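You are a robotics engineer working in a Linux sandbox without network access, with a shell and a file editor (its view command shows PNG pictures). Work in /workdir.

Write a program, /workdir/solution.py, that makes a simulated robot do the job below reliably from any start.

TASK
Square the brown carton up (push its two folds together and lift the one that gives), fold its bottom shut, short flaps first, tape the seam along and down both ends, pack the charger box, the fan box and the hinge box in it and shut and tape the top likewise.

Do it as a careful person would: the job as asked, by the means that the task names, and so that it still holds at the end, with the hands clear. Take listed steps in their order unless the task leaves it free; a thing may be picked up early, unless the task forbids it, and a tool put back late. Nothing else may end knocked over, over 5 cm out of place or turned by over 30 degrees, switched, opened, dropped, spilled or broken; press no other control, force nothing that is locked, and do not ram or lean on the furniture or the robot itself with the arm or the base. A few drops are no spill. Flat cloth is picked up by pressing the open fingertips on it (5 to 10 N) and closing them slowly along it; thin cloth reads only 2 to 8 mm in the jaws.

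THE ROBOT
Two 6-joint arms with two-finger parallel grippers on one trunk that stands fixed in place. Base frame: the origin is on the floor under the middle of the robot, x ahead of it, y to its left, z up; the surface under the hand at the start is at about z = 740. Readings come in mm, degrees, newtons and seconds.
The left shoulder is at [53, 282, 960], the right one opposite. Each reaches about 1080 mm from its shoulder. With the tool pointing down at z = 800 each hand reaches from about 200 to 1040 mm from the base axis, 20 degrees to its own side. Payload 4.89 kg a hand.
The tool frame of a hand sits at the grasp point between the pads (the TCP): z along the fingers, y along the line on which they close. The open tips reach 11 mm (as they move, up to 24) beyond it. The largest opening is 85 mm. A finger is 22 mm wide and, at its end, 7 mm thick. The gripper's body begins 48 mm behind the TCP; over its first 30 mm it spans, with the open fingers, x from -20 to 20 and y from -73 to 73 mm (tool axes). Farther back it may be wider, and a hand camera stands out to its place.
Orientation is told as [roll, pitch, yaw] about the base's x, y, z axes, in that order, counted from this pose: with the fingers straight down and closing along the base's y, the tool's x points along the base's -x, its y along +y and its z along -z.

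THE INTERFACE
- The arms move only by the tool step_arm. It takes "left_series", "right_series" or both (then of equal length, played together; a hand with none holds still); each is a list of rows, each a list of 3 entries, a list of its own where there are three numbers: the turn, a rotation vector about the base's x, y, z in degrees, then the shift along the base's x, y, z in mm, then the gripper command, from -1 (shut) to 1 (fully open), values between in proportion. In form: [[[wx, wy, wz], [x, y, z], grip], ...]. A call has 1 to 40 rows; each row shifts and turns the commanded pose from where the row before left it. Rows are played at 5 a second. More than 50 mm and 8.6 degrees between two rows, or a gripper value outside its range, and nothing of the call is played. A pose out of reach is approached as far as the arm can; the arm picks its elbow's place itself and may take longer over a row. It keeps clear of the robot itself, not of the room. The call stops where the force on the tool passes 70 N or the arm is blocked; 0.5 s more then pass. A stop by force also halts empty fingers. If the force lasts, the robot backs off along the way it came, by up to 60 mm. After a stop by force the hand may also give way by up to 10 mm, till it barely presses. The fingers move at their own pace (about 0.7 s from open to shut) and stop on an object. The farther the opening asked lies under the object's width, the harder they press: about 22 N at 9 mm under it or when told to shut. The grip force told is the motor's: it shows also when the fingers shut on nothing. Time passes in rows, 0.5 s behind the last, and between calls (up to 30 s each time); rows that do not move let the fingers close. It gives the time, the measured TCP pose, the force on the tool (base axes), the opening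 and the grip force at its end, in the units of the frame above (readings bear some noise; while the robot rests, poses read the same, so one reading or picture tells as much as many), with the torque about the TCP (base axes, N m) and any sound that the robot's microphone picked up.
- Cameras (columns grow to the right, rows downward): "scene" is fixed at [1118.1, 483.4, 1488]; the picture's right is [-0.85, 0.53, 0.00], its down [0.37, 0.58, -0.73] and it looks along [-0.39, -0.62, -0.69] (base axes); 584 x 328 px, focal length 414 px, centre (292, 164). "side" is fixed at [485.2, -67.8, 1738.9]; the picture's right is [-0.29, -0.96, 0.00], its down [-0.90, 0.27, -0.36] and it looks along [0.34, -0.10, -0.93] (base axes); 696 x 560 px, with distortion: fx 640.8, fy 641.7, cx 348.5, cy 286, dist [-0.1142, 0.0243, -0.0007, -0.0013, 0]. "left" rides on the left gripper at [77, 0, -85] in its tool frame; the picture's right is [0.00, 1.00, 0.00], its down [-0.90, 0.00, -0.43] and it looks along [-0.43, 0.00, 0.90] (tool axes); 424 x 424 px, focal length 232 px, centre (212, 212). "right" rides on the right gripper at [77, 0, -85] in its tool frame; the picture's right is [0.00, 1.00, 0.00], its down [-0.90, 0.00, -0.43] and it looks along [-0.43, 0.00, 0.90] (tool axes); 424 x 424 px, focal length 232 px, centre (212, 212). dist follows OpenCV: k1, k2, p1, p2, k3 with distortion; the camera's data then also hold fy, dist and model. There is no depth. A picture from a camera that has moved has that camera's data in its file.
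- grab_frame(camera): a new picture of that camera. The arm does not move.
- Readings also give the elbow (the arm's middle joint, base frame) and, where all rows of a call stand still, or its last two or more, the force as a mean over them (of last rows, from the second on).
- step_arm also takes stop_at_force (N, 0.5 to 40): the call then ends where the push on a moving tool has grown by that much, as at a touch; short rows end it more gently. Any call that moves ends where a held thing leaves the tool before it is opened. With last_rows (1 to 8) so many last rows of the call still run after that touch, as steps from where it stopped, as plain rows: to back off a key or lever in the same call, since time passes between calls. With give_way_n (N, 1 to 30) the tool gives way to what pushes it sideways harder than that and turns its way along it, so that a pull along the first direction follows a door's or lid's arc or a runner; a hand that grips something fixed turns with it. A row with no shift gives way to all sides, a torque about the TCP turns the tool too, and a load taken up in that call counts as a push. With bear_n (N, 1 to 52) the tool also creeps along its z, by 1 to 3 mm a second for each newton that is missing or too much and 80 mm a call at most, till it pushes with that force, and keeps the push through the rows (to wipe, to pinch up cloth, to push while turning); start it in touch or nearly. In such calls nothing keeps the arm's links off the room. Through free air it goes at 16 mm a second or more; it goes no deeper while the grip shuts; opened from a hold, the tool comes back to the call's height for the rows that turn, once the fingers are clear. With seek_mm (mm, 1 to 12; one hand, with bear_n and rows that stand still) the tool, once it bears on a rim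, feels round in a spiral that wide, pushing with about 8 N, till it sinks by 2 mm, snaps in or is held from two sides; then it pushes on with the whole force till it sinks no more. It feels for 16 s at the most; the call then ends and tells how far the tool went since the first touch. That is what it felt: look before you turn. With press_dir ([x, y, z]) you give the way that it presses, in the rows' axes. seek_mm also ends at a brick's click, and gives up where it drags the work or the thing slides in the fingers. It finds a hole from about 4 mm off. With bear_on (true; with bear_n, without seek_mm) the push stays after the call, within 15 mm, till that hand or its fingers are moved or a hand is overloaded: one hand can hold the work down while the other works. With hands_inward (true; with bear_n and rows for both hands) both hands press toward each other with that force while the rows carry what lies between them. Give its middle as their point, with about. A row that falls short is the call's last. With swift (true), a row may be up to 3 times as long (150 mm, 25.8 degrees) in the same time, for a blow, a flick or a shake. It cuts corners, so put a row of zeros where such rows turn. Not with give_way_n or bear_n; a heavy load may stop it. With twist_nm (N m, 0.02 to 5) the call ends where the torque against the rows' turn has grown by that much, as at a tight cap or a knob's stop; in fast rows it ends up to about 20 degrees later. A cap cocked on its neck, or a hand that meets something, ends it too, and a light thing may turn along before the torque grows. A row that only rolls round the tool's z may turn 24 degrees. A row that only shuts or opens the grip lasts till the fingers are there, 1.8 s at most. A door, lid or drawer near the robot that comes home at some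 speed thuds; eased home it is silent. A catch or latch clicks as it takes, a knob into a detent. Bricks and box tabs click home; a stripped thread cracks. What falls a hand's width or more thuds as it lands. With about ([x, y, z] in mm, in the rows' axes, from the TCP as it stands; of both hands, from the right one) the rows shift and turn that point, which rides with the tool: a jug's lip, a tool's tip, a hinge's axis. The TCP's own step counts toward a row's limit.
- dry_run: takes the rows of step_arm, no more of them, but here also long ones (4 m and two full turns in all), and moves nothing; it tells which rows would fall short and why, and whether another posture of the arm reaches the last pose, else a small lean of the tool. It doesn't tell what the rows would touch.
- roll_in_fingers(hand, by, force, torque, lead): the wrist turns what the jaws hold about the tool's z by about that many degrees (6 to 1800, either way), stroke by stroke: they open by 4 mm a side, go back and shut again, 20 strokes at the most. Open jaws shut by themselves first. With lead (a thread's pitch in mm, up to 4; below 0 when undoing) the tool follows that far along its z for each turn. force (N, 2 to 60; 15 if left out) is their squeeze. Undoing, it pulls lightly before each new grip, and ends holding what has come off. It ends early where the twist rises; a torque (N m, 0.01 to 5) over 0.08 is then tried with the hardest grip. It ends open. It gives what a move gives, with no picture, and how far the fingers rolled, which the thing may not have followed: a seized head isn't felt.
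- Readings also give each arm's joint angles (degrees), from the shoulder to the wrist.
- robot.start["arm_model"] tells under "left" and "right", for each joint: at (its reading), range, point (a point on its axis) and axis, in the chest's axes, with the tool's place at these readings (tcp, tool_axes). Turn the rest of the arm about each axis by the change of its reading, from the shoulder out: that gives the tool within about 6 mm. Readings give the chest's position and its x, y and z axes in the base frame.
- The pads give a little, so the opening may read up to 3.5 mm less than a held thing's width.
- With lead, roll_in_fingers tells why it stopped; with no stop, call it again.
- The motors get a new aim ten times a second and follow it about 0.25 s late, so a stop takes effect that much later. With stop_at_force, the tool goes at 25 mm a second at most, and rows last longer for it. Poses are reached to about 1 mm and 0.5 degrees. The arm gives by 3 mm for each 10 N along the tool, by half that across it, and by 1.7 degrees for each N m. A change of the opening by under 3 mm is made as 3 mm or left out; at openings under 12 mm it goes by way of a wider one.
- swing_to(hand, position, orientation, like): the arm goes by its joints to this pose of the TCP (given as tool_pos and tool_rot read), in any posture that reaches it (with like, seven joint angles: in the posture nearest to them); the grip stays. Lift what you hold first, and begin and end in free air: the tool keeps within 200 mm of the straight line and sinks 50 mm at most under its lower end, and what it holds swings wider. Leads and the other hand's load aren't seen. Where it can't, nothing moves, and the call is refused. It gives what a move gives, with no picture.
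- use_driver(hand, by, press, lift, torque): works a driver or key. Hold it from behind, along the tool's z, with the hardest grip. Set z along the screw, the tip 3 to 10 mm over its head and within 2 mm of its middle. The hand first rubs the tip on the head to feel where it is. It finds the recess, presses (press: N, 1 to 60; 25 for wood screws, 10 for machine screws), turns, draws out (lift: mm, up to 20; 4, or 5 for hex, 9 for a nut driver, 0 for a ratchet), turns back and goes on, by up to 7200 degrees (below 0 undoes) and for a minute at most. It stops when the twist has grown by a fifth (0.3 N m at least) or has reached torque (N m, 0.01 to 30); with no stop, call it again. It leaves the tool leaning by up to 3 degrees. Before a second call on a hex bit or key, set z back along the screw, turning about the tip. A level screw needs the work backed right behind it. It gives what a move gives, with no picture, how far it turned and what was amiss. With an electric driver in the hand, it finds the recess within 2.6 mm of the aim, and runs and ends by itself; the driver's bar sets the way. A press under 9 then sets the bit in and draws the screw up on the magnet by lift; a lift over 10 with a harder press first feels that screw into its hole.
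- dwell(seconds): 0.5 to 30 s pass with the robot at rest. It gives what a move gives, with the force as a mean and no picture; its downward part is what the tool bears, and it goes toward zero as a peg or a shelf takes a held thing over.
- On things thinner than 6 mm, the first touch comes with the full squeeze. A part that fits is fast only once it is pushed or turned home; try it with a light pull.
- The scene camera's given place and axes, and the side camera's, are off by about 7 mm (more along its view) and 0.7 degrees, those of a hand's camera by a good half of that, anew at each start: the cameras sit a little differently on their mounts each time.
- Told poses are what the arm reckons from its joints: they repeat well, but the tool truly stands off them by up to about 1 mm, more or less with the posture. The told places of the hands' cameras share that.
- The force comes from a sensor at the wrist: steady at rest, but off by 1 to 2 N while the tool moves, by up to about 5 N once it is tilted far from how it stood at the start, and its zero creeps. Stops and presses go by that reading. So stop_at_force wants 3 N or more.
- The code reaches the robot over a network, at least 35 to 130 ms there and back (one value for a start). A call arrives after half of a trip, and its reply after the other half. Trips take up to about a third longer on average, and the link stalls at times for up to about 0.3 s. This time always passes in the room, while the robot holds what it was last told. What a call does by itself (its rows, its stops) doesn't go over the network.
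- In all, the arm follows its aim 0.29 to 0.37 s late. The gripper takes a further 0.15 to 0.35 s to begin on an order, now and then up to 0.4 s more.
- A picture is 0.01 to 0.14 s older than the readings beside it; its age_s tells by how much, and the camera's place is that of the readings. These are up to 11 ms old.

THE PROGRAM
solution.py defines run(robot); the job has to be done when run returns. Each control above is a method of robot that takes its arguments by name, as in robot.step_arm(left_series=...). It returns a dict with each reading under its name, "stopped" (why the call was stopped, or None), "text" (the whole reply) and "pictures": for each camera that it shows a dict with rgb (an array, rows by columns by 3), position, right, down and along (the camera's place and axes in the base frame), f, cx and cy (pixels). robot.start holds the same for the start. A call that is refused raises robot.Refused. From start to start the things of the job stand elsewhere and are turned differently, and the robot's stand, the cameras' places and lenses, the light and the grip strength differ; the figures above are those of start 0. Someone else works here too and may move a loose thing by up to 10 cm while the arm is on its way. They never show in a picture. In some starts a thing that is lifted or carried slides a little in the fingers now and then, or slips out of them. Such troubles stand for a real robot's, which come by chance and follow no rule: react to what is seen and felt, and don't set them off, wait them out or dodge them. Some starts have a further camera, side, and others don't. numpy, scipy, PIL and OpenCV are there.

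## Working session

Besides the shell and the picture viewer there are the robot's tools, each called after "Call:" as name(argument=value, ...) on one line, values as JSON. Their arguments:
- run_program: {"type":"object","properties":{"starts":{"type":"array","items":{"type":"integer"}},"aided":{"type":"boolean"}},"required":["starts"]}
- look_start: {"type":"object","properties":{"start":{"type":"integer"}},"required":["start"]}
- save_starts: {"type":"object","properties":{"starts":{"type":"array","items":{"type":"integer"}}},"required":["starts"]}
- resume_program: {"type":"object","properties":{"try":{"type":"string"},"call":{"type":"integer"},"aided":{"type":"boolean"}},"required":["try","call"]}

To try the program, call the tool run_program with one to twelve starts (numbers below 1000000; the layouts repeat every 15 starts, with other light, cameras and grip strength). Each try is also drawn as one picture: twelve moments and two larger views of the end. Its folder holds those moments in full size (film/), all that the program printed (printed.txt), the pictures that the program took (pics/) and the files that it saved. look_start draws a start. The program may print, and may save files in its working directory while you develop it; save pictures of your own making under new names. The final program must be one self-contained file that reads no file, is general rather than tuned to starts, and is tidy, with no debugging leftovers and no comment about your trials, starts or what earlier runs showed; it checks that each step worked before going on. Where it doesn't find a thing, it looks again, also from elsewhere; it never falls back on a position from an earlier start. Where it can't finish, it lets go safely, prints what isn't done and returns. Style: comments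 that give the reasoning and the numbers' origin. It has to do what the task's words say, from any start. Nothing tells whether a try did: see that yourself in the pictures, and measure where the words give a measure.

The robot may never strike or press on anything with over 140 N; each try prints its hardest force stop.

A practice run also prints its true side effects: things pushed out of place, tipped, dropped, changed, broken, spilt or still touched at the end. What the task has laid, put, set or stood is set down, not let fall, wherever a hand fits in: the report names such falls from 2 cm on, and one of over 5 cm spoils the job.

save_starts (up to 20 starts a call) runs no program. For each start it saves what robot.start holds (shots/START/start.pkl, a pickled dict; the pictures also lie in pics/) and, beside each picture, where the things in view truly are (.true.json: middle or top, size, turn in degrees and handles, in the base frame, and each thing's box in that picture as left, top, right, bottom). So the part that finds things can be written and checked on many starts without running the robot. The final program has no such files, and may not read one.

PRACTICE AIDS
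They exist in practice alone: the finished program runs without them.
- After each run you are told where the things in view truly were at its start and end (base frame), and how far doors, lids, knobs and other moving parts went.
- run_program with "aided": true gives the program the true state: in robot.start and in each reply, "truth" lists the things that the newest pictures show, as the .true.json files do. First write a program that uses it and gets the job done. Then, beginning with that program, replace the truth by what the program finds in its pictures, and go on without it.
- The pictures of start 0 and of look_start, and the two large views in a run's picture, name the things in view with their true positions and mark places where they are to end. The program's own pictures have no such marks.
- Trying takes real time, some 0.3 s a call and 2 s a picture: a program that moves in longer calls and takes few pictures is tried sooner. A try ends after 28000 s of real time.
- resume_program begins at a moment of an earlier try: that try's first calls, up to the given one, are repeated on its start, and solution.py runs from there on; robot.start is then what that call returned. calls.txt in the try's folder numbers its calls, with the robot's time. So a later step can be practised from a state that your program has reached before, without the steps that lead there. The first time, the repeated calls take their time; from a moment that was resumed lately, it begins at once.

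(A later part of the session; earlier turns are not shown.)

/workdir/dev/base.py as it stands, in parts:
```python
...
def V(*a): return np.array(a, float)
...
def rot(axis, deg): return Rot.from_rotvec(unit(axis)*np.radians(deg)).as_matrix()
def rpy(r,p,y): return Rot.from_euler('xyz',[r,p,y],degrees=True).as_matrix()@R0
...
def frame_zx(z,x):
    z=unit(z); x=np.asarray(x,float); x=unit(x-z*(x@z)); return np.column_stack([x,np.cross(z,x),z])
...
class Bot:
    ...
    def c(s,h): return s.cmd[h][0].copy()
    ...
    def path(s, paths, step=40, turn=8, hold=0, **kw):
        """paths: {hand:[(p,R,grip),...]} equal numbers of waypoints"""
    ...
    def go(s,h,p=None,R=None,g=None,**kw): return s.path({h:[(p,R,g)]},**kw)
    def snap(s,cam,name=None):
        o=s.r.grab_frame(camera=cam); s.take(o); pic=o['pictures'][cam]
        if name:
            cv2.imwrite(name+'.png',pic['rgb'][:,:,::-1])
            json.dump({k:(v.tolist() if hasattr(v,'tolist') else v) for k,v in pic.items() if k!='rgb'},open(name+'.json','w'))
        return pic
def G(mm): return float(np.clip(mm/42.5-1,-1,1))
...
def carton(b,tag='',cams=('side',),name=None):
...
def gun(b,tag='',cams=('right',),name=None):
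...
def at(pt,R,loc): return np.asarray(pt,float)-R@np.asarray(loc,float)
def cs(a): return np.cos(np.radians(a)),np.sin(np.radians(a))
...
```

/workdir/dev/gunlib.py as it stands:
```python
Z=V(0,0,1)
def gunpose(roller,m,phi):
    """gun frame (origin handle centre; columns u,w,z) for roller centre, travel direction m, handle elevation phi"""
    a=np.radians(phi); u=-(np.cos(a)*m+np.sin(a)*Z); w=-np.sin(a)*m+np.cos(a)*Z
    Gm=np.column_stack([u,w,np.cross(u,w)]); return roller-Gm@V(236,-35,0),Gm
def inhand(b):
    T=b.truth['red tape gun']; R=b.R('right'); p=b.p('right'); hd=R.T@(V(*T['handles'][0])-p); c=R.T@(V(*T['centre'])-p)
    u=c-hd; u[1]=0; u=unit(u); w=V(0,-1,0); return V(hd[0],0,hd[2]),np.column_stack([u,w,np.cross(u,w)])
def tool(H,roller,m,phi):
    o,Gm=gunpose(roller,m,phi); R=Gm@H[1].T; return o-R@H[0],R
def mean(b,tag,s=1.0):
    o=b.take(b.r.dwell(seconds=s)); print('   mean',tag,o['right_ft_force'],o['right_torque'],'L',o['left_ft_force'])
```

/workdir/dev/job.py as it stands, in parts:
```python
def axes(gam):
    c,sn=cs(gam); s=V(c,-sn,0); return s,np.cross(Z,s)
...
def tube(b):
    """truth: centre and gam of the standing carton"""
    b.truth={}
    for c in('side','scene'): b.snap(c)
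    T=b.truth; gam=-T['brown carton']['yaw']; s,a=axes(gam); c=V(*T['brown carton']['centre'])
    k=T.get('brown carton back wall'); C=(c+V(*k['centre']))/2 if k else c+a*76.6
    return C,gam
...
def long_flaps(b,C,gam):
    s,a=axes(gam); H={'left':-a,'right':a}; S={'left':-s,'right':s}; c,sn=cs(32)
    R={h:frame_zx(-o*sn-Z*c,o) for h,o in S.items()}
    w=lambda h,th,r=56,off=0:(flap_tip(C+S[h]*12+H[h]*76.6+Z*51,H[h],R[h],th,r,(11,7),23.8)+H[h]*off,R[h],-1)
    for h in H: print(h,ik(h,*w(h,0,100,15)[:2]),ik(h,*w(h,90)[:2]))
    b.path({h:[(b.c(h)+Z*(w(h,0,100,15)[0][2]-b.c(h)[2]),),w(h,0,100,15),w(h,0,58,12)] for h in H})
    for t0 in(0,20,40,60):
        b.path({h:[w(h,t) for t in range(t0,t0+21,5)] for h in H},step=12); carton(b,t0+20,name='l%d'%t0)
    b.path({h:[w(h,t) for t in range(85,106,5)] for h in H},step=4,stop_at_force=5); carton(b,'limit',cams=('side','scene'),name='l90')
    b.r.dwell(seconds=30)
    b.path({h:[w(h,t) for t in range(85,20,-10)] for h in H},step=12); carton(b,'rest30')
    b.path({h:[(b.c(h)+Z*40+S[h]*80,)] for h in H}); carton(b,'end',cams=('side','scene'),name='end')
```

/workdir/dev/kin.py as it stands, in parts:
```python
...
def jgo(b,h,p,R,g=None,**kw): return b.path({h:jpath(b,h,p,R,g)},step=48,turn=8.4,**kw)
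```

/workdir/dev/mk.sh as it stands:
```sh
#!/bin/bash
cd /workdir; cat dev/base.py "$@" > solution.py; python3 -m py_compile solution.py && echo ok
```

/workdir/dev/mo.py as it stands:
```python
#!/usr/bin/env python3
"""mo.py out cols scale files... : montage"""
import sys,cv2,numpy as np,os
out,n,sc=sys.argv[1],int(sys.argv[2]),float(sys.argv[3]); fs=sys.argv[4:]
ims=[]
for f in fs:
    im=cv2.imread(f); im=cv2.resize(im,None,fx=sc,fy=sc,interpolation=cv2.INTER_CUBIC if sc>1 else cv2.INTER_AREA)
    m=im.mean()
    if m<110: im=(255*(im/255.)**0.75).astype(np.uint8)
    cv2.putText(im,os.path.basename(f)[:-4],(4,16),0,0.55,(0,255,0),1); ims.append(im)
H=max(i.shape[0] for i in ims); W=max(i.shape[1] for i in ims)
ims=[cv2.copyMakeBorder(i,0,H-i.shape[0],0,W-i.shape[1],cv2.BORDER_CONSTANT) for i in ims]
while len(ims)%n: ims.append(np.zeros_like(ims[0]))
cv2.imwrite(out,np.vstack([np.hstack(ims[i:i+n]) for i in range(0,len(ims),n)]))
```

Call:
resume_program(try="020_start0", call=67, aided=true)

```text
start 0: the program ran to its end; ended at 467 s after 36 calls; force stops 0; side effects: none; picture: runs/022_start0/film.png
truly, at the start (base frame, mm): brown carton middle [795.0, -165.0, 742.0], turned -90.0 degrees; charger box middle [682.0, 46.0, 758.0], turned 109.0 degrees; brown carton inside top [750.0, -165.0, 818.0], turned -90.0 degrees; fan box middle [1026.0, 4.0, 752.0], turned 82.0 degrees; hinge box middle [956.0, 53.0, 753.0], turned -87.0 degrees; brown carton back bottom flap middle [706.0, -315.0, 751.0], turned to 0.0 degrees (shut 90.0, open 0.0); brown carton back wall middle [795.0, -315.0, 751.0], turned to 178.0 degrees (shut 90.0, open 0.0); brown carton front bottom flap middle [706.0, -165.0, 742.0], turned to 0.0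 degrees (shut 90.0, open 0.0); green plug middle [836.0, 160.0, 746.0], turned 1.0 degrees; brown carton left bottom flap middle [710.0, -130.0, 748.0], turned to 0.0 degrees (shut 90.0, open 0.0); white plug middle [866.0, 184.0, 746.0], turned 1.0 degrees; brown carton back top flap middle [884.0, -315.0, 751.0], turned to 0.0 degrees (shut 90.0, open 0.0); brown carton left wall middle [795.0, -130.0, 748.0], turned to 2.0 degrees (shut 90.0, open 0.0); red plug middle [894.0, 152.0, 747.0], turned 179.0 degrees; yellow plug middle [926.0, 184.0, 746.0], turned 1.0 degrees; brown carton front top flap middle [884.0, -165.0, 742.0], turned to 0.0 degrees (shut 90.0, open 0.0)
truly, at the end (base frame, mm): brown carton middle [669.0, -278.0, 866.0], turned -64.0 degrees; charger box middle [687.0, 38.0, 758.0], turned 111.0 degrees; brown carton inside top [738.0, -244.0, 911.0], turned -64.0 degrees; fan box middle [1026.0, 4.0, 752.0], turned 82.0 degrees; hinge box middle [956.0, 53.0, 753.0], turned -87.0 degrees; brown carton right bottom flap middle [771.0, -310.0, 913.0], turned to 89.6 degrees (shut 90.0, open 0.0); brown carton left bottom flap middle [705.0, -178.0, 914.0], turned to 88.4 degrees (shut 90.0, open 0.0); brown carton back bottom flap middle [807.0, -210.0, 955.0], turned to -0.2 degrees (shut 90.0, open 0.0); brown carton front bottom flap middle [669.0, -278.0, 955.0], turned to 0.0 degrees (shut 90.0, open 0.0); brown carton right wall middle [788.0, -344.0, 866.0], turned to 89.8 degrees (shut 90.0, open 0.0); brown carton left wall middle [688.0, -144.0, 866.0], turned to 89.8 degrees (shut 90.0, open 0.0); brown carton back wall middle [807.0, -210.0, 866.0], turned to 90.2 degrees (shut 90.0, open 0.0); brown carton right top flap middle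 [788.0, -345.0, 782.0], turned to -0.0 degrees (shut 90.0, open 0.0); brown carton left top flap middle [688.0, -144.0, 782.0], turned to 0.1 degrees (shut 90.0, open 0.0); brown carton front top flap middle [670.0, -278.0, 778.0], turned to 0.9 degrees (shut 90.0, open 0.0); brown carton back top flap middle [807.0, -210.0, 778.0], turned to 0.4 degrees (shut 90.0, open 0.0)
truly, parts that move: brown carton back bottom flap turns from 90 (shut) to 0 (open) degrees: 0 at the start, -0.3 to 0 on the way, -0.2 at the end; brown carton back wall turns from 90 (shut) to 0 (open) degrees: 178 at the start, 89.7 to 178 on the way, 90.2 at the end; brown carton front bottom flap turns from 90 (shut) to 0 (open) degrees: 0 at the start, 0 to 0 on the way, 0 at the end; brown carton left bottom flap turns from 90 (shut) to 0 (open) degrees: 0 at the start, 0 to 156.2 on the way, 88.4 at the end; brown carton back top flap turns from 90 (shut) to 0 (open) degrees: 0 at the start, 0 to 0.5 on the way, 0.4 at the end; brown carton left wall turns from 90 (shut) to 0 (open) degrees: 2 at the start, 2 to 90.3 on the way, 89.8 at the end; brown carton front top flap turns from 90 (shut) to 0 (open) degrees: 0 at the start, 0 to 1.3 on the way, 0.9 at the end; brown carton right bottom flap turns from 90 (shut) to 0 (open) degrees: 78.1 at the start, 78.1 to 156.2 on the way, 89.6 at the end
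[ 738.5 -244.5  866. ] 64.0
  <120> t=196.7 c[670.0, -279.0, 866.0] yaw-64.0 tilt90 kbf=-0 ktf=0 kw=90 fbf=0 ftf=1 lbf=119 ltf=0 lw=90 rbf=118 rtf=-0 rw=90  | FL [-0.1, -0.2, 3.3] FR [-2.0, 0.9, 2.7] 
  <130> t=198.2 c[670.0, -279.0, 866.0] yaw-64.0 tilt90 kbf=-0 ktf=0 kw=90 fbf=0 ftf=1 lbf=128 ltf=0 lw=90 rbf=128 rtf=-0 rw=90  | FL [0.5, -0.5, 2.4] FR [-1.1, 0.9, 3.4] 
  <140> t=199.7 c[670.0, -279.0, 866.0] yaw-64.0 tilt90 kbf=-0 ktf=0 kw=90 fbf=0 ftf=1 lbf=138 ltf=0 lw=90 rbf=138 rtf=-0 rw=90  | FL [0.4, -1.5, 2.5] FR [-2.7, 1.8, 3.5] 
  <150> t=201.2 c[670.0, -279.0, 866.0] yaw-64.0 tilt90 kbf=-0 ktf=0 kw=90 fbf=0 ftf=1 lbf=149 ltf=0 lw=90 rbf=149 rtf=-0 rw=90  | FL [0.3, -2.5, 2.1] FR [-3.2, 1.7, 2.5] 
  <160> t=203.0 c[670.0, -279.0, 866.0] yaw-63.0 tilt90 kbf=-0 ktf=0 kw=90 fbf=0 ftf=1 lbf=156 ltf=0 lw=90 rbf=156 rtf=-0 rw=90  | FL [0.5, -2.2, 0.5] FR [-2.8, 2.7, 1.1] stopped in row 4 (left hand): the force on the tool changed by as much as was asked; the commanded pose now lies on the row's line, as far along as the tool got
  <rest> t=205.6 c[669.0, -279.0, 866.0] yaw-64.0 tilt90 kbf=-0 ktf=0 kw=90 fbf=0 ftf=1 lbf=88 ltf=0 lw=90 rbf=89 rtf=-0 rw=90  | FL [0.5, -0.8, -1.7] FR [-1.7, -0.5, 0.8] 
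  <held> t=208.4 c[669.0, -279.0, 866.0] yaw-64.0 tilt90 kbf=-0 ktf=0 kw=90 fbf=0 ftf=1 lbf=148 ltf=0 lw=90 rbf=151 rtf=-0 rw=90  | FL [-0.3, -3.0, 0.7] FR [-3.0, 2.0, 2.6] 
  <rest1> t=241.6 c[669.0, -279.0, 866.0] yaw-63.0 tilt90 kbf=-0 ktf=0 kw=90 fbf=0 ftf=1 lbf=88 ltf=0 lw=90 rbf=90 rtf=-0 rw=90  | FL [-0.3, -0.3, -1.2] FR [-1.9, 0.3, 0.3] 
  <held> t=244.3 c[669.0, -279.0, 866.0] yaw-63.0 tilt90 kbf=-0 ktf=0 kw=90 fbf=0 ftf=1 lbf=149 ltf=0 lw=90 rbf=151 rtf=-0 rw=90  | FL [0.3, -2.4, 0.8] FR [-1.4, 2.8, 3.1] 
  <rest2> t=307.9 c[669.0, -278.0, 866.0] yaw-64.0 tilt90 kbf=-0 ktf=0 kw=90 fbf=0 ftf=1 lbf=88 ltf=0 lw=90 rbf=90 rtf=-0 rw=90  | FL [-0.2, -0.8, -1.3] FR [-1.2, 0.7, 0.9] 
  <held> t=310.7 c[669.0, -278.0, 866.0] yaw-64.0 tilt90 kbf=-0 ktf=0 kw=90 fbf=0 ftf=1 lbf=149 ltf=0 lw=90 rbf=151 rtf=-0 rw=90  | FL [-0.1, -2.1, 1.1] FR [-2.6, 2.1, 2.8] 
  <rest4> t=435.4 c[669.0, -278.0, 866.0] yaw-64.0 tilt90 kbf=-0 ktf=0 kw=90 fbf=0 ftf=1 lbf=88 ltf=0 lw=90 rbf=90 rtf=-0 rw=90  | FL [-0.3, -0.6, -0.8] FR [-2.3, 1.1, 0.3] 
  <later> t=435.4 c[669.0, -278.0, 866.0] yaw-64.0 tilt90 kbf=-0 ktf=0 kw=90 fbf=0 ftf=1 lbf=88 ltf=0 lw=90 rbf=90 rtf=-0 rw=90  | FL [-0.3, -0.6, -0.8] FR [-2.3, 1.1, 0.3]
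```

```bash
cd /workdir; cut -c1-200 runs/022_start0/printed.txt; tail -50 runs/022_start0/calls.txt | tr '\n' ';'
```

```text
[ 738.5 -244.5  866. ] 64.0
  <120> t=196.7 c[670.0, -279.0, 866.0] yaw-64.0 tilt90 kbf=-0 ktf=0 kw=90 fbf=0 ftf=1 lbf=119 ltf=0 lw=90 rbf=118 rtf=-0 rw=90  | FL [-0.1, -0.2, 3.3] FR [-2.0, 0.9, 2.7] 
  <130> t=198.2 c[670.0, -279.0, 866.0] yaw-64.0 tilt90 kbf=-0 ktf=0 kw=90 fbf=0 ftf=1 lbf=128 ltf=0 lw=90 rbf=128 rtf=-0 rw=90  | FL [0.5, -0.5, 2.4] FR [-1.1, 0.9, 3.4] 
  <140> t=199.7 c[670.0, -279.0, 866.0] yaw-64.0 tilt90 kbf=-0 ktf=0 kw=90 fbf=0 ftf=1 lbf=138 ltf=0 lw=90 rbf=138 rtf=-0 rw=90  | FL [0.4, -1.5, 2.5] FR [-2.7, 1.8, 3.5] 
  <150> t=201.2 c[670.0, -279.0, 866.0] yaw-64.0 tilt90 kbf=-0 ktf=0 kw=90 fbf=0 ftf=1 lbf=149 ltf=0 lw=90 rbf=149 rtf=-0 rw=90  | FL [0.3, -2.5, 2.1] FR [-3.2, 1.7, 2.5] 
  <160> t=203.0 c[670.0, -279.0, 866.0] yaw-63.0 tilt90 kbf=-0 ktf=0 kw=90 fbf=0 ftf=1 lbf=156 ltf=0 lw=90 rbf=156 rtf=-0 rw=90  | FL [0.5, -2.2, 0.5] FR [-2.8, 2.7, 1.1] stopped in row 4 (left hand):
  <rest> t=205.6 c[669.0, -279.0, 866.0] yaw-64.0 tilt90 kbf=-0 ktf=0 kw=90 fbf=0 ftf=1 lbf=88 ltf=0 lw=90 rbf=89 rtf=-0 rw=90  | FL [0.5, -0.8, -1.7] FR [-1.7, -0.5, 0.8] 
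  <held> t=208.4 c[669.0, -279.0, 866.0] yaw-64.0 tilt90 kbf=-0 ktf=0 kw=90 fbf=0 ftf=1 lbf=148 ltf=0 lw=90 rbf=151 rtf=-0 rw=90  | FL [-0.3, -3.0, 0.7] FR [-3.0, 2.0, 2.6] 
  <rest1> t=241.6 c[669.0, -279.0, 866.0] yaw-63.0 tilt90 kbf=-0 ktf=0 kw=90 fbf=0 ftf=1 lbf=88 ltf=0 lw=90 rbf=90 rtf=-0 rw=90  | FL [-0.3, -0.3, -1.2] FR [-1.9, 0.3, 0.3] 
  <held> t=244.3 c[669.0, -279.0, 866.0] yaw-63.0 tilt90 kbf=-0 ktf=0 kw=90 fbf=0 ftf=1 lbf=149 ltf=0 lw=90 rbf=151 rtf=-0 rw=90  | FL [0.3, -2.4, 0.8] FR [-1.4, 2.8, 3.1] 
  <rest2> t=307.9 c[669.0, -278.0, 866.0] yaw-64.0 tilt90 kbf=-0 ktf=0 kw=90 fbf=0 ftf=1 lbf=88 ltf=0 lw=90 rbf=90 rtf=-0 rw=90  | FL [-0.2, -0.8, -1.3] FR [-1.2, 0.7, 0.9] 
  <held> t=310.7 c[669.0, -278.0, 866.0] yaw-64.0 tilt90 kbf=-0 ktf=0 kw=90 fbf=0 ftf=1 lbf=149 ltf=0 lw=90 rbf=151 rtf=-0 rw=90  | FL [-0.1, -2.1, 1.1] FR [-2.6, 2.1, 2.8] 
  <rest4> t=435.4 c[669.0, -278.0, 866.0] yaw-64.0 tilt90 kbf=-0 ktf=0 kw=90 fbf=0 ftf=1 lbf=88 ltf=0 lw=90 rbf=90 rtf=-0 rw=90  | FL [-0.3, -0.6, -0.8] FR [-2.3, 1.1, 0.3] 
  <later> t=435.4 c[669.0, -278.0, 866.0] yaw-64.0 tilt90 kbf=-0 ktf=0 kw=90 fbf=0 ftf=1 lbf=88 ltf=0 lw=90 rbf=90 rtf=-0 rw=90  | FL [-0.3, -0.6, -0.8] FR [-2.3, 1.1, 0.3] 
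54 143.4 s step_arm;55 145.3 s step_arm;56 150.2 s step_arm;57 150.3 s grab_frame;58 153.2 s step_arm;59 153.3 s grab_frame;60 155.8 s step_arm;61 155.9 s grab_frame;62 158.5 s step_arm;63 158.6 s grab_frame;64 189.2 s dwell;65 191.7 s step_arm;66 191.8 s grab_frame;67 192.9 s step_arm;68 192.9 s grab_frame;69 193.0 s grab_frame;70 196.7 s step_arm;71 196.7 s grab_frame;72 198.2 s step_arm;73 198.2 s grab_frame;74 199.7 s step_arm;75 199.8 s grab_frame;76 201.2 s step_arm;77 201.3 s grab_frame;78 203.0 s step_arm;79 203.1 s grab_frame;80 205.6 s step_arm;81 205.6 s grab_frame;82 208.4 s step_arm;83 208.5 s grab_frame;84 239.1 s dwell;85 241.6 s step_arm;86 241.6 s grab_frame;87 244.3 s step_arm;88 244.3 s grab_frame;89 274.9 s dwell;90 305.5 s dwell;91 307.9 s step_arm;92 308.0 s grab_frame;93 310.7 s step_arm;94 310.7 s grab_frame;95 341.3 s dwell;96 371.9 s dwell;97 402.4 s dwell;98 433.0 s dwell;99 435.4 s step_arm;100 435.5 s grab_frame;101 466.0 s dwell;102 466.1 s grab_frame;103 467.2 s step_arm;
```

```bash
cd /workdir
python3 - <<'E'
s=open('dev/job.py').read()
old=s[s.index("    for t0 in(0,20,40,60):"):]
new='''    o=b.path({h:[w(h,t) for t in range(0,41,5)] for h in H},step=6,stop_at_force=9); st=o['stopped']; carton(b,40)
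    if st: return
    b.path({h:[w(h,t) for t in range(45,81,5)] for h in H},step=12); carton(b,80)
    b.path({h:[w(h,t) for t in range(85,106,5)] for h in H},step=4,stop_at_force=5); carton(b,'limit',cams=('side','scene'),name='l90')
    b.r.dwell(seconds=5)
    b.path({h:[w(h,t) for t in range(85,30,-10)] for h in H},step=12); carton(b,'rest')
    b.path({h:[(b.c(h)+Z*40+S[h]*80,)] for h in H}); carton(b,'end',cams=('side','scene'),name='end')
'''
s=s.replace(old,new)
s+='''def hold_flaps(b,C,gam,sv=-70,lean=30):
    s,a=axes(gam); c,sn=cs(lean); R=frame_zx(s*sn-Z*c,-s)
    p=at(C+s*sv+Z*52.7,R,V(11,0,11))
    jgo(b,'left',p+Z*75,R,1); b.go('left',p+Z*8,step=10); carton(b,'near',name='h0')
    b.go('left',p-Z*15,step=2,stop_at_force=7); print('top',b.p('left')-p); b.go('left',b.c('left')-Z*3); carton(b,'held',cams=('side','scene'),name='h1')
def take_gun(b):
    jgo(b,'right',V(700,-560,1020),rpy(0,0,0),1); b.snap('right')
    T=b.truth['red tape gun']; u=rot(Z,T['yaw'])@V(1,0,0); hd=V(*T['handles'][0])
    R=frame_zx(u*np.sin(np.radians(35))-Z*np.cos(np.radians(35)),Z); p=hd+u*35+Z*3
    jgo(b,'right',p-R[:,2]*70+Z*50,R,G(50)); b.go('right',p-R[:,2]*70); b.go('right',p,R,step=20)
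    b.go('right',g=-1,hold=4); b.go('right',p+Z*150,step=15); gun(b,'lift')
'''
open('dev/job.py','w').write(s)
E
cat > dev/m.py <<'E'
def run(robot):
    b=Bot(robot)
    C,gam=tube(b); print(C,gam)
    long_flaps(b,C,gam)
    C,gam=tube(b); print(C,gam)
    if b.truth['brown carton front bottom flap']['now']<35: return
    s,a=axes(gam); b.go('right',b.c('right')+s*80)
    hold_flaps(b,C,gam)
    take_gun(b); print(inhand(b))
E
dev/mk.sh dev/kin.py dev/gunlib.py dev/job.py dev/m.py
```

```text
ok
```

Call:
resume_program(try="022_start0", call=81, aided=true)

```text
start 0: the program crashed; ended at 237 s after 28 calls; force stops 0; side effects: carton back bottom is still touched; carton front bottom is still touched; picture: runs/023_start0/film.png
truly, at the start (base frame, mm): brown carton middle [795.0, -165.0, 742.0], turned -90.0 degrees; charger box middle [682.0, 46.0, 758.0], turned 109.0 degrees; brown carton inside top [750.0, -165.0, 818.0], turned -90.0 degrees; fan box middle [1026.0, 4.0, 752.0], turned 82.0 degrees; hinge box middle [956.0, 53.0, 753.0], turned -87.0 degrees; brown carton back bottom flap middle [706.0, -315.0, 751.0], turned to 0.0 degrees (shut 90.0, open 0.0); brown carton back wall middle [795.0, -315.0, 751.0], turned to 178.0 degrees (shut 90.0, open 0.0); brown carton front bottom flap middle [706.0, -165.0, 742.0], turned to 0.0 degrees (shut 90.0, open 0.0); green plug middle [836.0, 160.0, 746.0], turned 1.0 degrees; brown carton left bottom flap middle [710.0, -130.0, 748.0], turned to 0.0 degrees (shut 90.0, open 0.0); white plug middle [866.0, 184.0, 746.0], turned 1.0 degrees; brown carton back top flap middle [884.0, -315.0, 751.0], turned to 0.0 degrees (shut 90.0, open 0.0); brown carton left wall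 middle [795.0, -130.0, 748.0], turned to 2.0 degrees (shut 90.0, open 0.0); red plug middle [894.0, 152.0, 747.0], turned 179.0 degrees; yellow plug middle [926.0, 184.0, 746.0], turned 1.0 degrees; brown carton front top flap middle [884.0, -165.0, 742.0], turned to 0.0 degrees (shut 90.0, open 0.0)
truly, at the end (base frame, mm): brown carton middle [658.0, -266.0, 866.0], turned -75.0 degrees; charger box middle [687.0, 38.0, 758.0], turned 111.0 degrees; brown carton inside top [732.0, -245.0, 911.0], turned -75.0 degrees; fan box middle [1026.0, 4.0, 752.0], turned 82.0 degrees; hinge box middle [956.0, 53.0, 753.0], turned -87.0 degrees; brown carton left bottom flap middle [713.0, -173.0, 914.0], turned to 89.4 degrees (shut 90.0, open 0.0); brown carton back bottom flap middle [769.0, -233.0, 921.0], turned to 84.4 degrees (shut 90.0, open 0.0); brown carton front bottom flap middle [695.0, -256.0, 920.0], turned to 85.0 degrees (shut 90.0, open 0.0); brown carton left wall middle [702.0, -136.0, 866.0], turned to 90.7 degrees (shut 90.0, open 0.0); brown carton back wall middle [806.0, -223.0, 866.0], turned to 89.3 degrees (shut 90.0, open 0.0); brown carton right bottom flap middle [751.0, -315.0, 914.0], turned to 89.4 degrees (shut 90.0, open 0.0); brown carton left top flap middle [702.0, -137.0, 782.0], turned to 0.2 degrees (shut 90.0, open 0.0); brown carton back top flap middle [805.0, -223.0, 778.0], turned to 1.0 degrees (shut 90.0, open 0.0); brown carton front top flap middle [658.0, -266.0, 778.0], turned to 0.6 degrees (shut 90.0, open 0.0); brown carton right wall middle [762.0, -352.0, 866.0], turned to 90.7 degrees (shut 90.0, open 0.0); brown carton right top flap middle [762.0, -352.0, 782.0], turned to -0.0 degrees (shut 90.0, open 0.0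)
truly, parts that move: brown carton back bottom flap turns from 90 (shut) to 0 (open) degrees: 0 at the start, -0.3 to 87.8 on the way, 84.4 at the end; brown carton back wall turns from 90 (shut) to 0 (open) degrees: 178 at the start, 87.6 to 178 on the way, 89.3 at the end; brown carton front bottom flap turns from 90 (shut) to 0 (open) degrees: 0 at the start, 0 to 87.3 on the way, 85 at the end; brown carton left bottom flap turns from 90 (shut) to 0 (open) degrees: 0 at the start, 0 to 156.2 on the way, 89.4 at the end; brown carton back top flap turns from 90 (shut) to 0 (open) degrees: 0 at the start, 0 to 1.1 on the way, 1 at the end; brown carton left wall turns from 90 (shut) to 0 (open) degrees: 2 at the start, 2 to 92.4 on the way, 90.7 at the end; brown carton front top flap turns from 90 (shut) to 0 (open) degrees: 0 at the start, 0 to 1.3 on the way, 0.6 at the end; brown carton right bottom flap turns from 90 (shut) to 0 (open) degrees: 78.1 at the start, 78.1 to 156.2 on the way, 89.4 at the end
[ 738.  -244.5  866. ] 64.0
left [ 37.6  43.   58.4 130.6  76.4 -22.8] [ 32.5  50.6  58.2 136.9  73.9 -27.5]
right [  -3.6   54.6   25.8   63.2   62.6 -123.8] [  -6.6   41.    63.6   86.    63.5 -127. ]
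  <40> t=210.9 c[657.0, -271.0, 866.0] yaw-72.0 tilt90 kbf=28 ktf=0 kw=88 fbf=40 ftf=1 lbf=88 ltf=0 lw=92 rbf=89 rtf=-0 rw=92  | FL [-4.8, -2.1, 0.2] FR [4.1, 2.5, 2.8] 
  <80> t=213.2 c[658.0, -266.0, 866.0] yaw-75.0 tilt90 kbf=74 ktf=1 kw=89 fbf=76 ftf=1 lbf=89 ltf=0 lw=91 rbf=89 rtf=-0 rw=91  | FL [-3.1, -3.6, 3.2] FR [0.3, 4.2, 6.1] 
  <limit> t=215.4 c[658.0, -266.0, 866.0] yaw-75.0 tilt90 kbf=88 ktf=1 kw=89 fbf=87 ftf=1 lbf=90 ltf=0 lw=91 rbf=90 rtf=-0 rw=91  | FL [-0.8, -1.9, 2.7] FR [-1.6, 1.6, 4.2] stopped in row 8 (right hand): the force on the tool changed by as much as was asked; the commanded pose now lies on the row's line, as far along as the tool got
  <rest> t=223.0 c[657.0, -266.0, 866.0] yaw-75.0 tilt90 kbf=50 ktf=1 kw=89 fbf=49 ftf=1 lbf=88 ltf=0 lw=91 rbf=89 rtf=-0 rw=91  | FL [0.2, -0.9, -1.5] FR [-2.4, 1.4, 0.9] 
  <end> t=224.3 c[657.0, -266.0, 866.0] yaw-75.0 tilt90 kbf=50 ktf=1 kw=89 fbf=49 ftf=1 lbf=88 ltf=0 lw=91 rbf=89 rtf=-0 rw=91  | FL [0.1, -0.7, -0.8] FR [-2.7, 1.0, 0.2] 
[ 731.  -244.5  866. ] 75.0
  <near> t=229.1 c[658.0, -266.0, 866.0] yaw-75.0 tilt90 kbf=70 ktf=1 kw=89 fbf=71 ftf=1 lbf=89 ltf=0 lw=91 rbf=89 rtf=-0 rw=91  | FL [0.1, -1.9, 6.1] FR [-2.4, 1.4, 0.1] 
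top [ 0.9 -0.2  2.2]
  <held> t=232.7 c[658.0, -266.0, 866.0] yaw-75.0 tilt90 kbf=83 ktf=1 kw=89 fbf=84 ftf=0 lbf=89 ltf=0 lw=91 rbf=89 rtf=-0 rw=91  | FL [1.0, -3.1, 9.8] FR [-2.4, 1.0, -0.4] 
Traceback (most recent call last):
  File "solution.py", line 262, in run
    take_gun(b); print(inhand(b))
    ~~~~~~~~^^^
  File "solution.py", line 250, in take_gun
    T=b.truth['red tape gun']; u=rot(Z,T['yaw'])@V(1,0,0); hd=V(*T['handles'][0])
      ~~~~~~~^^^^^^^^^^^^^^^^
KeyError: 'red tape gun'
```

```bash
cd /workdir; tail -40 runs/023_start0/calls.txt | tr '\n' ';'; python3 dev/mo.py tmp/a.png 2 1.0 runs/023_start0/l90_side.png runs/023_start0/h1_side.png runs/023_start0/end_scene.png runs/023_start0/h1_scene.png
```

```text
70 196.7 s step_arm;71 196.7 s grab_frame;72 198.2 s step_arm;73 198.2 s grab_frame;74 199.7 s step_arm;75 199.8 s grab_frame;76 201.2 s step_arm;77 201.3 s grab_frame;78 203.0 s step_arm;79 203.1 s grab_frame;80 205.6 s step_arm;81 205.6 s grab_frame;82 205.8 s grab_frame;83 205.9 s grab_frame;84 208.0 s step_arm;85 210.9 s step_arm;86 210.9 s grab_frame;87 213.2 s step_arm;88 213.2 s grab_frame;89 215.4 s step_arm;90 215.4 s grab_frame;91 215.5 s grab_frame;92 221.1 s dwell;93 223.0 s step_arm;94 223.1 s grab_frame;95 224.3 s step_arm;96 224.4 s grab_frame;97 224.5 s grab_frame;98 224.6 s grab_frame;99 224.6 s grab_frame;100 225.7 s step_arm;101 227.0 s step_arm;102 229.1 s step_arm;103 229.1 s grab_frame;104 231.9 s step_arm;105 232.7 s step_arm;106 232.8 s grab_frame;107 232.9 s grab_frame;108 237.2 s step_arm;109 237.2 s grab_frame;
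```

View /workdir/tmp/a.png

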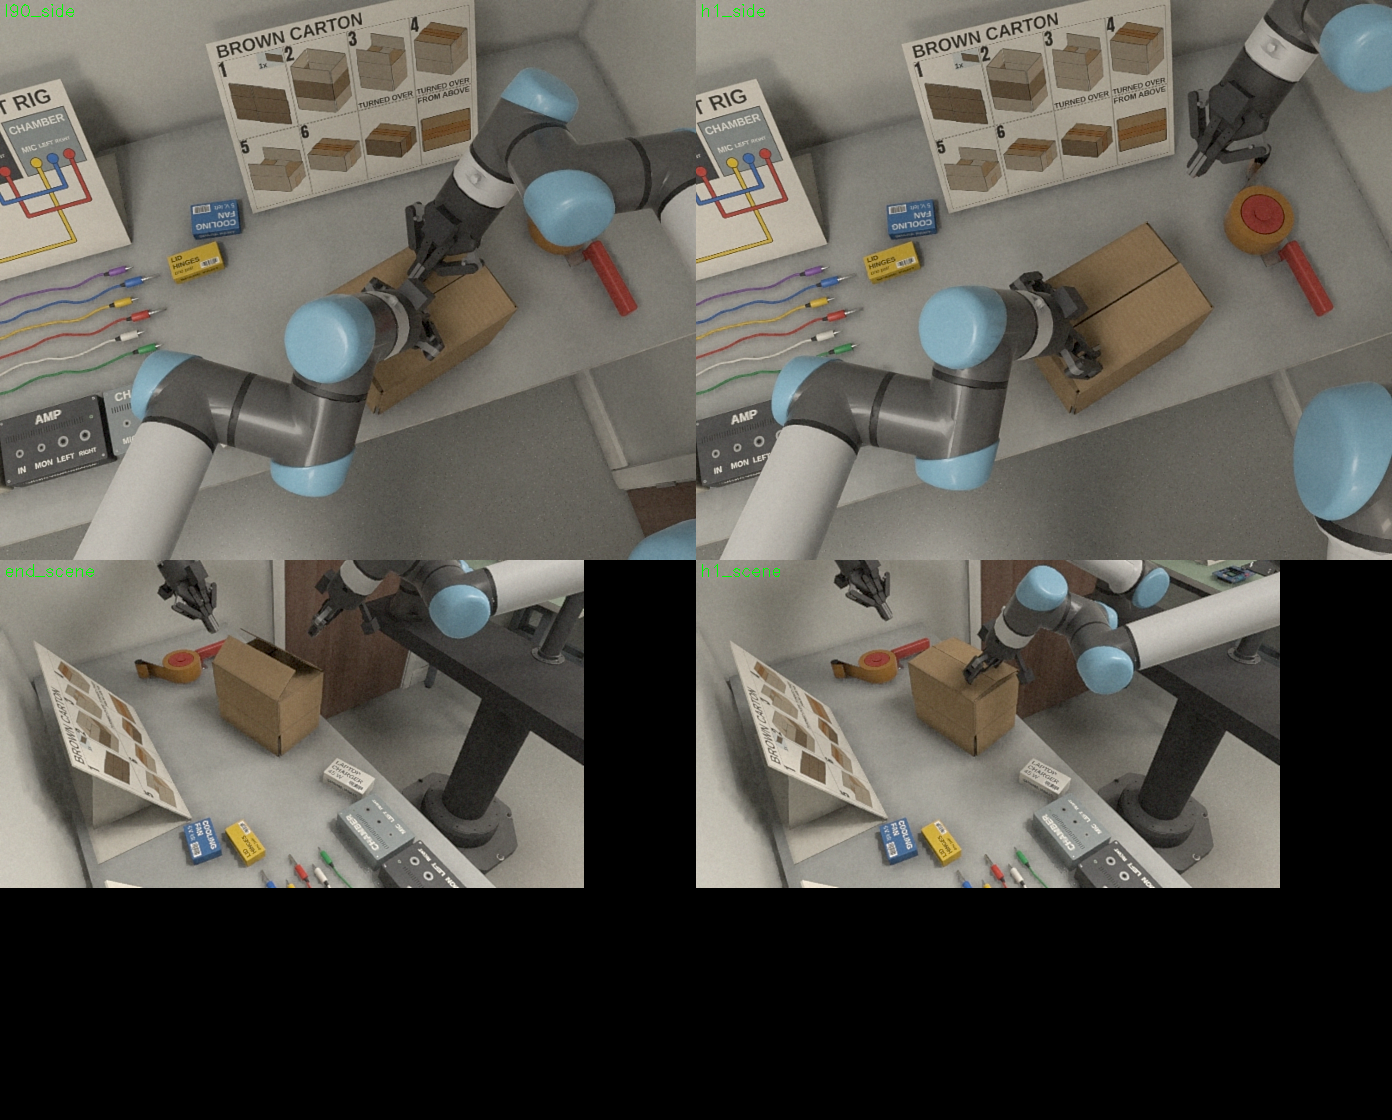

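```bash
cd /workdir
sed -i 's/V(700,-560,1020),rpy(0,0,0),1); b.snap(.right.)/V(720,-560,980),rpy(0,0,0),1); b.snap("right"); b.snap("side")/' dev/job.py
cat > dev/m.py <<'E'
def run(robot):
    b=Bot(robot); b.grip['left']=1
    b.go('left',b.c('left')-Z*5); carton(b,'pressed')
    take_gun(b); H=inhand(b); print(H)
    C,gam=tube(b); s,a=axes(gam); m=-s; top=919.7; C[2]=top
    P=lambda e,dz,phi:tool(H,C+s*e+Z*dz,m,phi)
    jgo(b,'right',*P(200,0,110)); b.go('right',*P(140,-55,110)); gun(b,'ready',cams=('right','side','scene'),name='g0'); mean(b,'air'); H=inhand(b)
    b.go('right',*P(134,-55,110)); b.go('right',*P(110,-55,110),step=2,stop_at_force=6); gun(b,'touch'); e=(b.p('right')-P(0,-55,110)[0])@s; print('e',e)
    b.go('left',b.c('left')-Z*5); b.go('right',*P(e-3,-55,110)); mean(b,'press'); carton(b,'press'); gun(b,'press',name='g1')
    b.go('right',*P(e-3,-5,110),step=5); mean(b,'up'); carton(b,'up'); gun(b,'up',name='g2')
    r=e-3-113.3
    b.path({'right':[P(113.3+r*cs(t)[0],r*cs(t)[1],110-t/9) for t in range(0,91,15)]},step=3); mean(b,'corner'); carton(b,'corner'); gun(b,'corner',name='g3')
    b.go('right',*P(50,r,90),step=6); mean(b,'top'); carton(b,'top',cams=('side','scene'),name='g4'); gun(b,'top',name='g4')
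E
dev/mk.sh dev/kin.py dev/gunlib.py dev/job.py dev/m.py
```

```text
ok
```

Call:
resume_program(try="023_start0", call=107, aided=true)

```text
start 0: the program crashed; ended at 238 s after 5 calls; force stops 0; side effects: carton back bottom is still touched; carton front bottom is still touched; picture: runs/024_start0/film.png
truly, at the start (base frame, mm): brown carton middle [795.0, -165.0, 742.0], turned -90.0 degrees; charger box middle [682.0, 46.0, 758.0], turned 109.0 degrees; brown carton inside top [750.0, -165.0, 818.0], turned -90.0 degrees; fan box middle [1026.0, 4.0, 752.0], turned 82.0 degrees; hinge box middle [956.0, 53.0, 753.0], turned -87.0 degrees; brown carton back bottom flap middle [706.0, -315.0, 751.0], turned to 0.0 degrees (shut 90.0, open 0.0); brown carton back wall middle [795.0, -315.0, 751.0], turned to 178.0 degrees (shut 90.0, open 0.0); brown carton front bottom flap middle [706.0, -165.0, 742.0], turned to 0.0 degrees (shut 90.0, open 0.0); green plug middle [836.0, 160.0, 746.0], turned 1.0 degrees; brown carton left bottom flap middle [710.0, -130.0, 748.0], turned to 0.0 degrees (shut 90.0, open 0.0); white plug middle [866.0, 184.0, 746.0], turned 1.0 degrees; brown carton back top flap middle [884.0, -315.0, 751.0], turned to 0.0 degrees (shut 90.0, open 0.0); brown carton left wall middle [795.0, -130.0, 748.0], turned to 2.0 degrees (shut 90.0, open 0.0); red plug middle [894.0, 152.0, 747.0], turned 179.0 degrees; yellow plug middle [926.0, 184.0, 746.0], turned 1.0 degrees; brown carton front top flap middle [884.0, -165.0, 742.0], turned to 0.0 degrees (shut 90.0, open 0.0)
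truly, at the end (base frame, mm): brown carton middle [658.0, -266.0, 867.0], turned -75.0 degrees; charger box middle [687.0, 38.0, 758.0], turned 111.0 degrees; brown carton inside top [732.0, -245.0, 911.0], turned -75.0 degrees; fan box middle [1026.0, 4.0, 752.0], turned 82.0 degrees; hinge box middle [956.0, 53.0, 753.0], turned -87.0 degrees; brown carton left bottom flap middle [713.0, -173.0, 913.0], turned to 90.0 degrees (shut 90.0, open 0.0); brown carton back bottom flap middle [769.0, -233.0, 917.0], turned to 89.8 degrees (shut 90.0, open 0.0); brown carton front bottom flap middle [695.0, -255.0, 917.0], turned to 90.3 degrees (shut 90.0, open 0.0); brown carton left wall middle [702.0, -136.0, 866.0], turned to 90.8 degrees (shut 90.0, open 0.0); brown carton back wall middle [806.0, -223.0, 867.0], turned to 89.2 degrees (shut 90.0, open 0.0); brown carton right bottom flap middle [751.0, -315.0, 913.0], turned to 90.0 degrees (shut 90.0, open 0.0); brown carton left top flap middle [702.0, -136.0, 782.0], turned to 0.2 degrees (shut 90.0, open 0.0); brown carton back top flap middle [805.0, -223.0, 778.0], turned to 1.0 degrees (shut 90.0, open 0.0); brown carton front top flap middle [658.0, -266.0, 778.0], turned to 0.6 degrees (shut 90.0, open 0.0); brown carton right wall middle [762.0, -352.0, 867.0], turned to 90.8 degrees (shut 90.0, open 0.0); brown carton right top flap middle [761.0, -352.0, 782.0], turned to -0.0 degrees (shut 90.0, open 0.0)
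truly, parts that move: brown carton back bottom flap turns from 90 (shut) to 0 (open) degrees: 0 at the start, -0.3 to 89.8 on the way, 89.8 at the end; brown carton back wall turns from 90 (shut) to 0 (open) degrees: 178 at the start, 87.6 to 178 on the way, 89.2 at the end; brown carton front bottom flap turns from 90 (shut) to 0 (open) degrees: 0 at the start, 0 to 90.3 on the way, 90.3 at the end; brown carton left bottom flap turns from 90 (shut) to 0 (open) degrees: 0 at the start, 0 to 90 on the way, 90 at the end; brown carton back top flap turns from 90 (shut) to 0 (open) degrees: 0 at the start, 0 to 1.1 on the way, 1 at the end; brown carton left wall turns from 90 (shut) to 0 (open) degrees: 2 at the start, 2 to 92.4 on the way, 90.8 at the end; brown carton front top flap turns from 90 (shut) to 0 (open) degrees: 0 at the start, 0 to 1 on the way, 0.6 at the end; brown carton right bottom flap turns from 90 (shut) to 0 (open) degrees: 89.2 at the start, 89.2 to 90 on the way, 90 at the end
  <pressed> t=233.8 c[658.0, -266.0, 867.0] yaw-75.0 tilt90 kbf=89 ktf=1 kw=89 fbf=90 ftf=0 lbf=90 ltf=0 lw=91 rbf=90 rtf=-0 rw=91  | FL [1.2, -3.6, 12.8] FR [-2.2, 1.0, -0.2] 
Traceback (most recent call last):
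  File "solution.py", line 257, in run
    take_gun(b); H=inhand(b); print(H)
    ~~~~~~~~^^^
  File "solution.py", line 250, in take_gun
    T=b.truth['red tape gun']; u=rot(Z,T['yaw'])@V(1,0,0); hd=V(*T['handles'][0])
      ~~~~~~~^^^^^^^^^^^^^^^^
KeyError: 'red tape gun'
```

```bash
cd /workdir; cut -c1-250 runs/024_start0/printed.txt; tail -45 runs/024_start0/calls.txt | tr '\n' ';'; cd runs/024_start0; python3 ../../dev/mo.py ../../tmp/a.png 3 1.0 g0_right.png g1_right.png g2_right.png g4_right.png g4_side.png g4_scene.png
```

```text
  <pressed> t=233.8 c[658.0, -266.0, 867.0] yaw-75.0 tilt90 kbf=89 ktf=1 kw=89 fbf=90 ftf=0 lbf=90 ltf=0 lw=91 rbf=90 rtf=-0 rw=91  | FL [1.2, -3.6, 12.8] FR [-2.2, 1.0, -0.2] 
Traceback (most recent call last):
  File "solution.py", line 257, in run
    take_gun(b); H=inhand(b); print(H)
    ~~~~~~~~^^^
  File "solution.py", line 250, in take_gun
    T=b.truth['red tape gun']; u=rot(Z,T['yaw'])@V(1,0,0); hd=V(*T['handles'][0])
      ~~~~~~~^^^^^^^^^^^^^^^^
KeyError: 'red tape gun'
68 192.9 s grab_frame;69 193.0 s grab_frame;70 196.7 s step_arm;71 196.7 s grab_frame;72 198.2 s step_arm;73 198.2 s grab_frame;74 199.7 s step_arm;75 199.8 s grab_frame;76 201.2 s step_arm;77 201.3 s grab_frame;78 203.0 s step_arm;79 203.1 s grab_frame;80 205.6 s step_arm;81 205.6 s grab_frame;82 205.8 s grab_frame;83 205.9 s grab_frame;84 208.0 s step_arm;85 210.9 s step_arm;86 210.9 s grab_frame;87 213.2 s step_arm;88 213.2 s grab_frame;89 215.4 s step_arm;90 215.4 s grab_frame;91 215.5 s grab_frame;92 221.1 s dwell;93 223.0 s step_arm;94 223.1 s grab_frame;95 224.3 s step_arm;96 224.4 s grab_frame;97 224.5 s grab_frame;98 224.6 s grab_frame;99 224.6 s grab_frame;100 225.7 s step_arm;101 227.0 s step_arm;102 229.1 s step_arm;103 229.1 s grab_frame;104 231.9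 s step_arm;105 232.7 s step_arm;106 232.8 s grab_frame;107 232.9 s grab_frame;108 233.8 s step_arm;109 233.8 s grab_frame;110 238.1 s step_arm;111 238.2 s grab_frame;112 238.2 s grab_frame;[ WARN:0@0.016] global loadsave.cpp:275 findDecoder imread_('g0_right.png'): can't open/read file: check file path/integrity
Traceback (most recent call last):
  File "/workdir/runs/024_start0/../../dev/mo.py", line 7, in <module>
    im=cv2.imread(f); im=cv2.resize(im,None,fx=sc,fy=sc,interpolation=cv2.INTER_CUBIC if sc>1 else cv2.INTER_AREA)
                         ~~~~~~~~~~^^^^^^^^^^^^^^^^^^^^^^^^^^^^^^^^^^^^^^^^^^^^^^^^^^^^^^^^^^^^^^^^^^^^^^^^^^^^^^^
cv2.error: OpenCV(4.12.0) /io/opencv/modules/imgproc/src/resize.cpp:4208: error: (-215:Assertion failed) !ssize.empty() in function 'resize'
```

```bash
cd /workdir && grep -h -o "'name': 'red tape gun'[^}]*" -r runs/*/printed.txt | head -3; cut -c1-200 runs/008_start0/printed.txt | head; ls runs/024_start0/pics | tail -8; f=$(ls runs/024_start0/pics/*right.png | tail -1); g=$(ls runs/024_start0/pics/*side.png | tail -1); python3 dev/mo.py tmp/a.png 2 1.0 $f $g; grep -l "tape gun" runs/008_start0/pics/*.json | head -3
```

```text
'name': 'red tape gun', 'centre': [809.0, -573.0, 769.0], 'size': [307.0, 125.0, 58.0], 'yaw': 5.0, 'tilt': 0, 'foot_top_z': [740.0, 798.0], 'handles': [[717.0, -598.0, 769.0]]
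'name': 'red tape gun', 'centre': [808.0, -573.0, 836.0], 'size': [307.0, 125.0, 58.0], 'yaw': 5.0, 'tilt': 29, 'foot_top_z': [735.0, 937.0], 'handles': [[729.0, -597.0, 882.0]]
'name': 'red tape gun', 'centre': [674.0, -240.0, 940.0], 'size': [307.0, 125.0, 58.0], 'yaw': 45.0, 'tilt': 36, 'foot_top_z': [827.0, 1054.0], 'handles': [[633.0, -306.0, 995.0]]
[at] t=10.8 stop=None | l [670.3, 255.9, 1038.6] [0.0, 0.0, 0.0] F[0.7, -0.8, 0.0] g85.2 | r [752.6, -595.4, 771.9] [-0.1, 35.0, -175.0] F[-1.3, -0.8, 1.0] g50.4
   mean empty [-1.3, -0.5, 1.0] [0.1, -0.09, 0.1] L [0.7, -1.2, -0.2]
  <grip> t=15.7 hd(tool)[-30.7   0.3 -18. ] c(tool)[ 46.3 -17.5  35.9] yaw5.0 tilt0 z[740.0, 798.0] | p [752.3, -595.6, 771.8] F [-1.9, -0.9, 1.2] M [0.06, -0.16, 0.1] gap 22.0 22.1 
  <lift> t=18.6 hd(tool)[-23.3   0.6 -23.7] c(tool)[ 42.8 -17.4  42.1] yaw5.0 tilt10 z[856.0, 967.0] | p [751.5, -594.5, 921.9] F [-1.9, -0.7, -3.6] M [0.01, 0.14, 0.08] gap 22.0 21.7 
   mean held [-1.6, -0.7, -3.7] [0.01, 0.16, 0.09] L [0.7, -0.6, -0.5]
  <later> t=21.2 hd(tool)[-23.4   0.6 -23.7] c(tool)[ 42.8 -17.3  43.7] yaw5.0 tilt10 z[856.0, 967.0] | p [751.6, -594.5, 922.1] F [-1.6, -0.7, -3.7] M [0.01, 0.16, 0.09] gap 22.0 21.3 
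(array([-23.4,   0. , -23.7]), array([[ 0.7,  0. ,  0.7],
       [ 0. , -1. ,  0. ],
       [ 0.7,  0. , -0.7]]))
  <over> t=41.4 hd(tool)[-23.9  -0.2 -23.5] c(tool)[ 42.4 -17.7  42.7] yaw-2.0 tilt90 z[785.0, 1114.0] | p [871.4, -331.6, 1003.6] F [-4.0, 1.2, -3.6] M [-0.11, -0.25, -0.5] gap 22.0 22.1 
133_scene.json
133_scene.png
135_side.json
135_side.png
137_right.json
137_right.png
138_side.json
138_side.png
```

View /workdir/tmp/a.png

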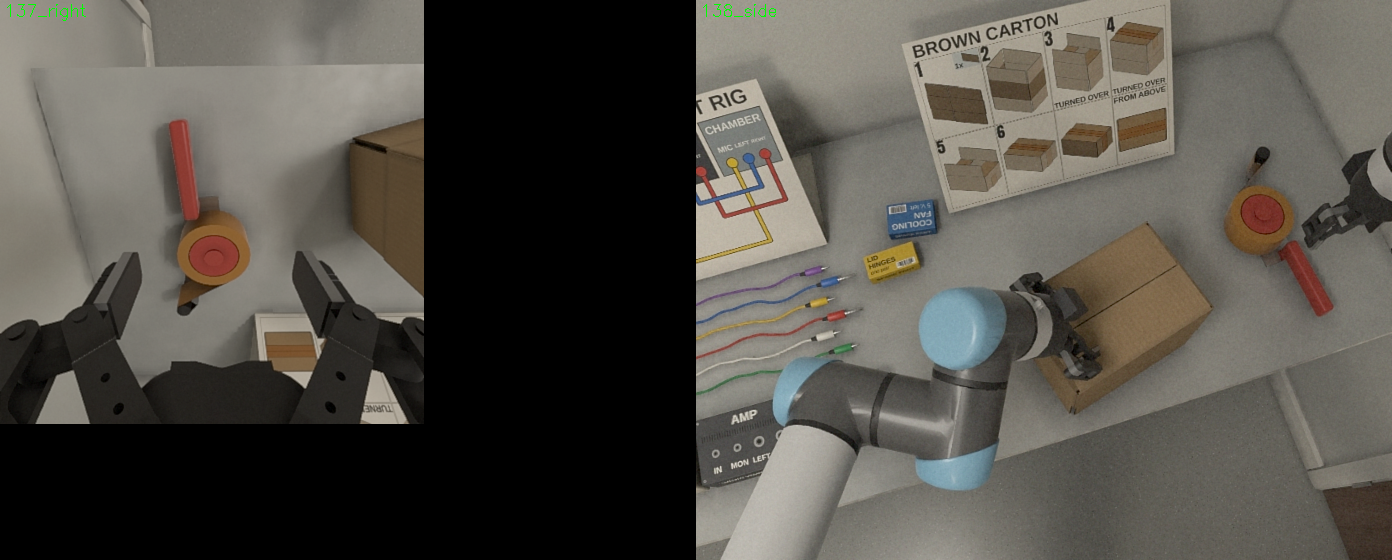

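```bash
cd /workdir && python3 - <<'E'
s=open('dev/job.py').read()
s=s.replace("T=b.truth['red tape gun']; u=","T=b.truth.get('red tape gun',dict(yaw=5,handles=[[717,-598,769]])); u=")
s+='''HG=(V(-23.4,0,-23.6),np.column_stack([V(.7071,0,.7071),V(0,-1,0),V(.7071,0,-.7071)]))
'''
open('dev/job.py','w').write(s)
s=open('dev/m.py').read()
s=s.replace("    b.go('left',b.c('left')-Z*5); carton(b,'pressed')\n","").replace("H=inhand(b); print(H)","H=HG").replace("; H=inhand(b)","")
open('dev/m.py','w').write(s)
E
dev/mk.sh dev/kin.py dev/gunlib.py dev/job.py dev/m.py
```

```text
ok
```

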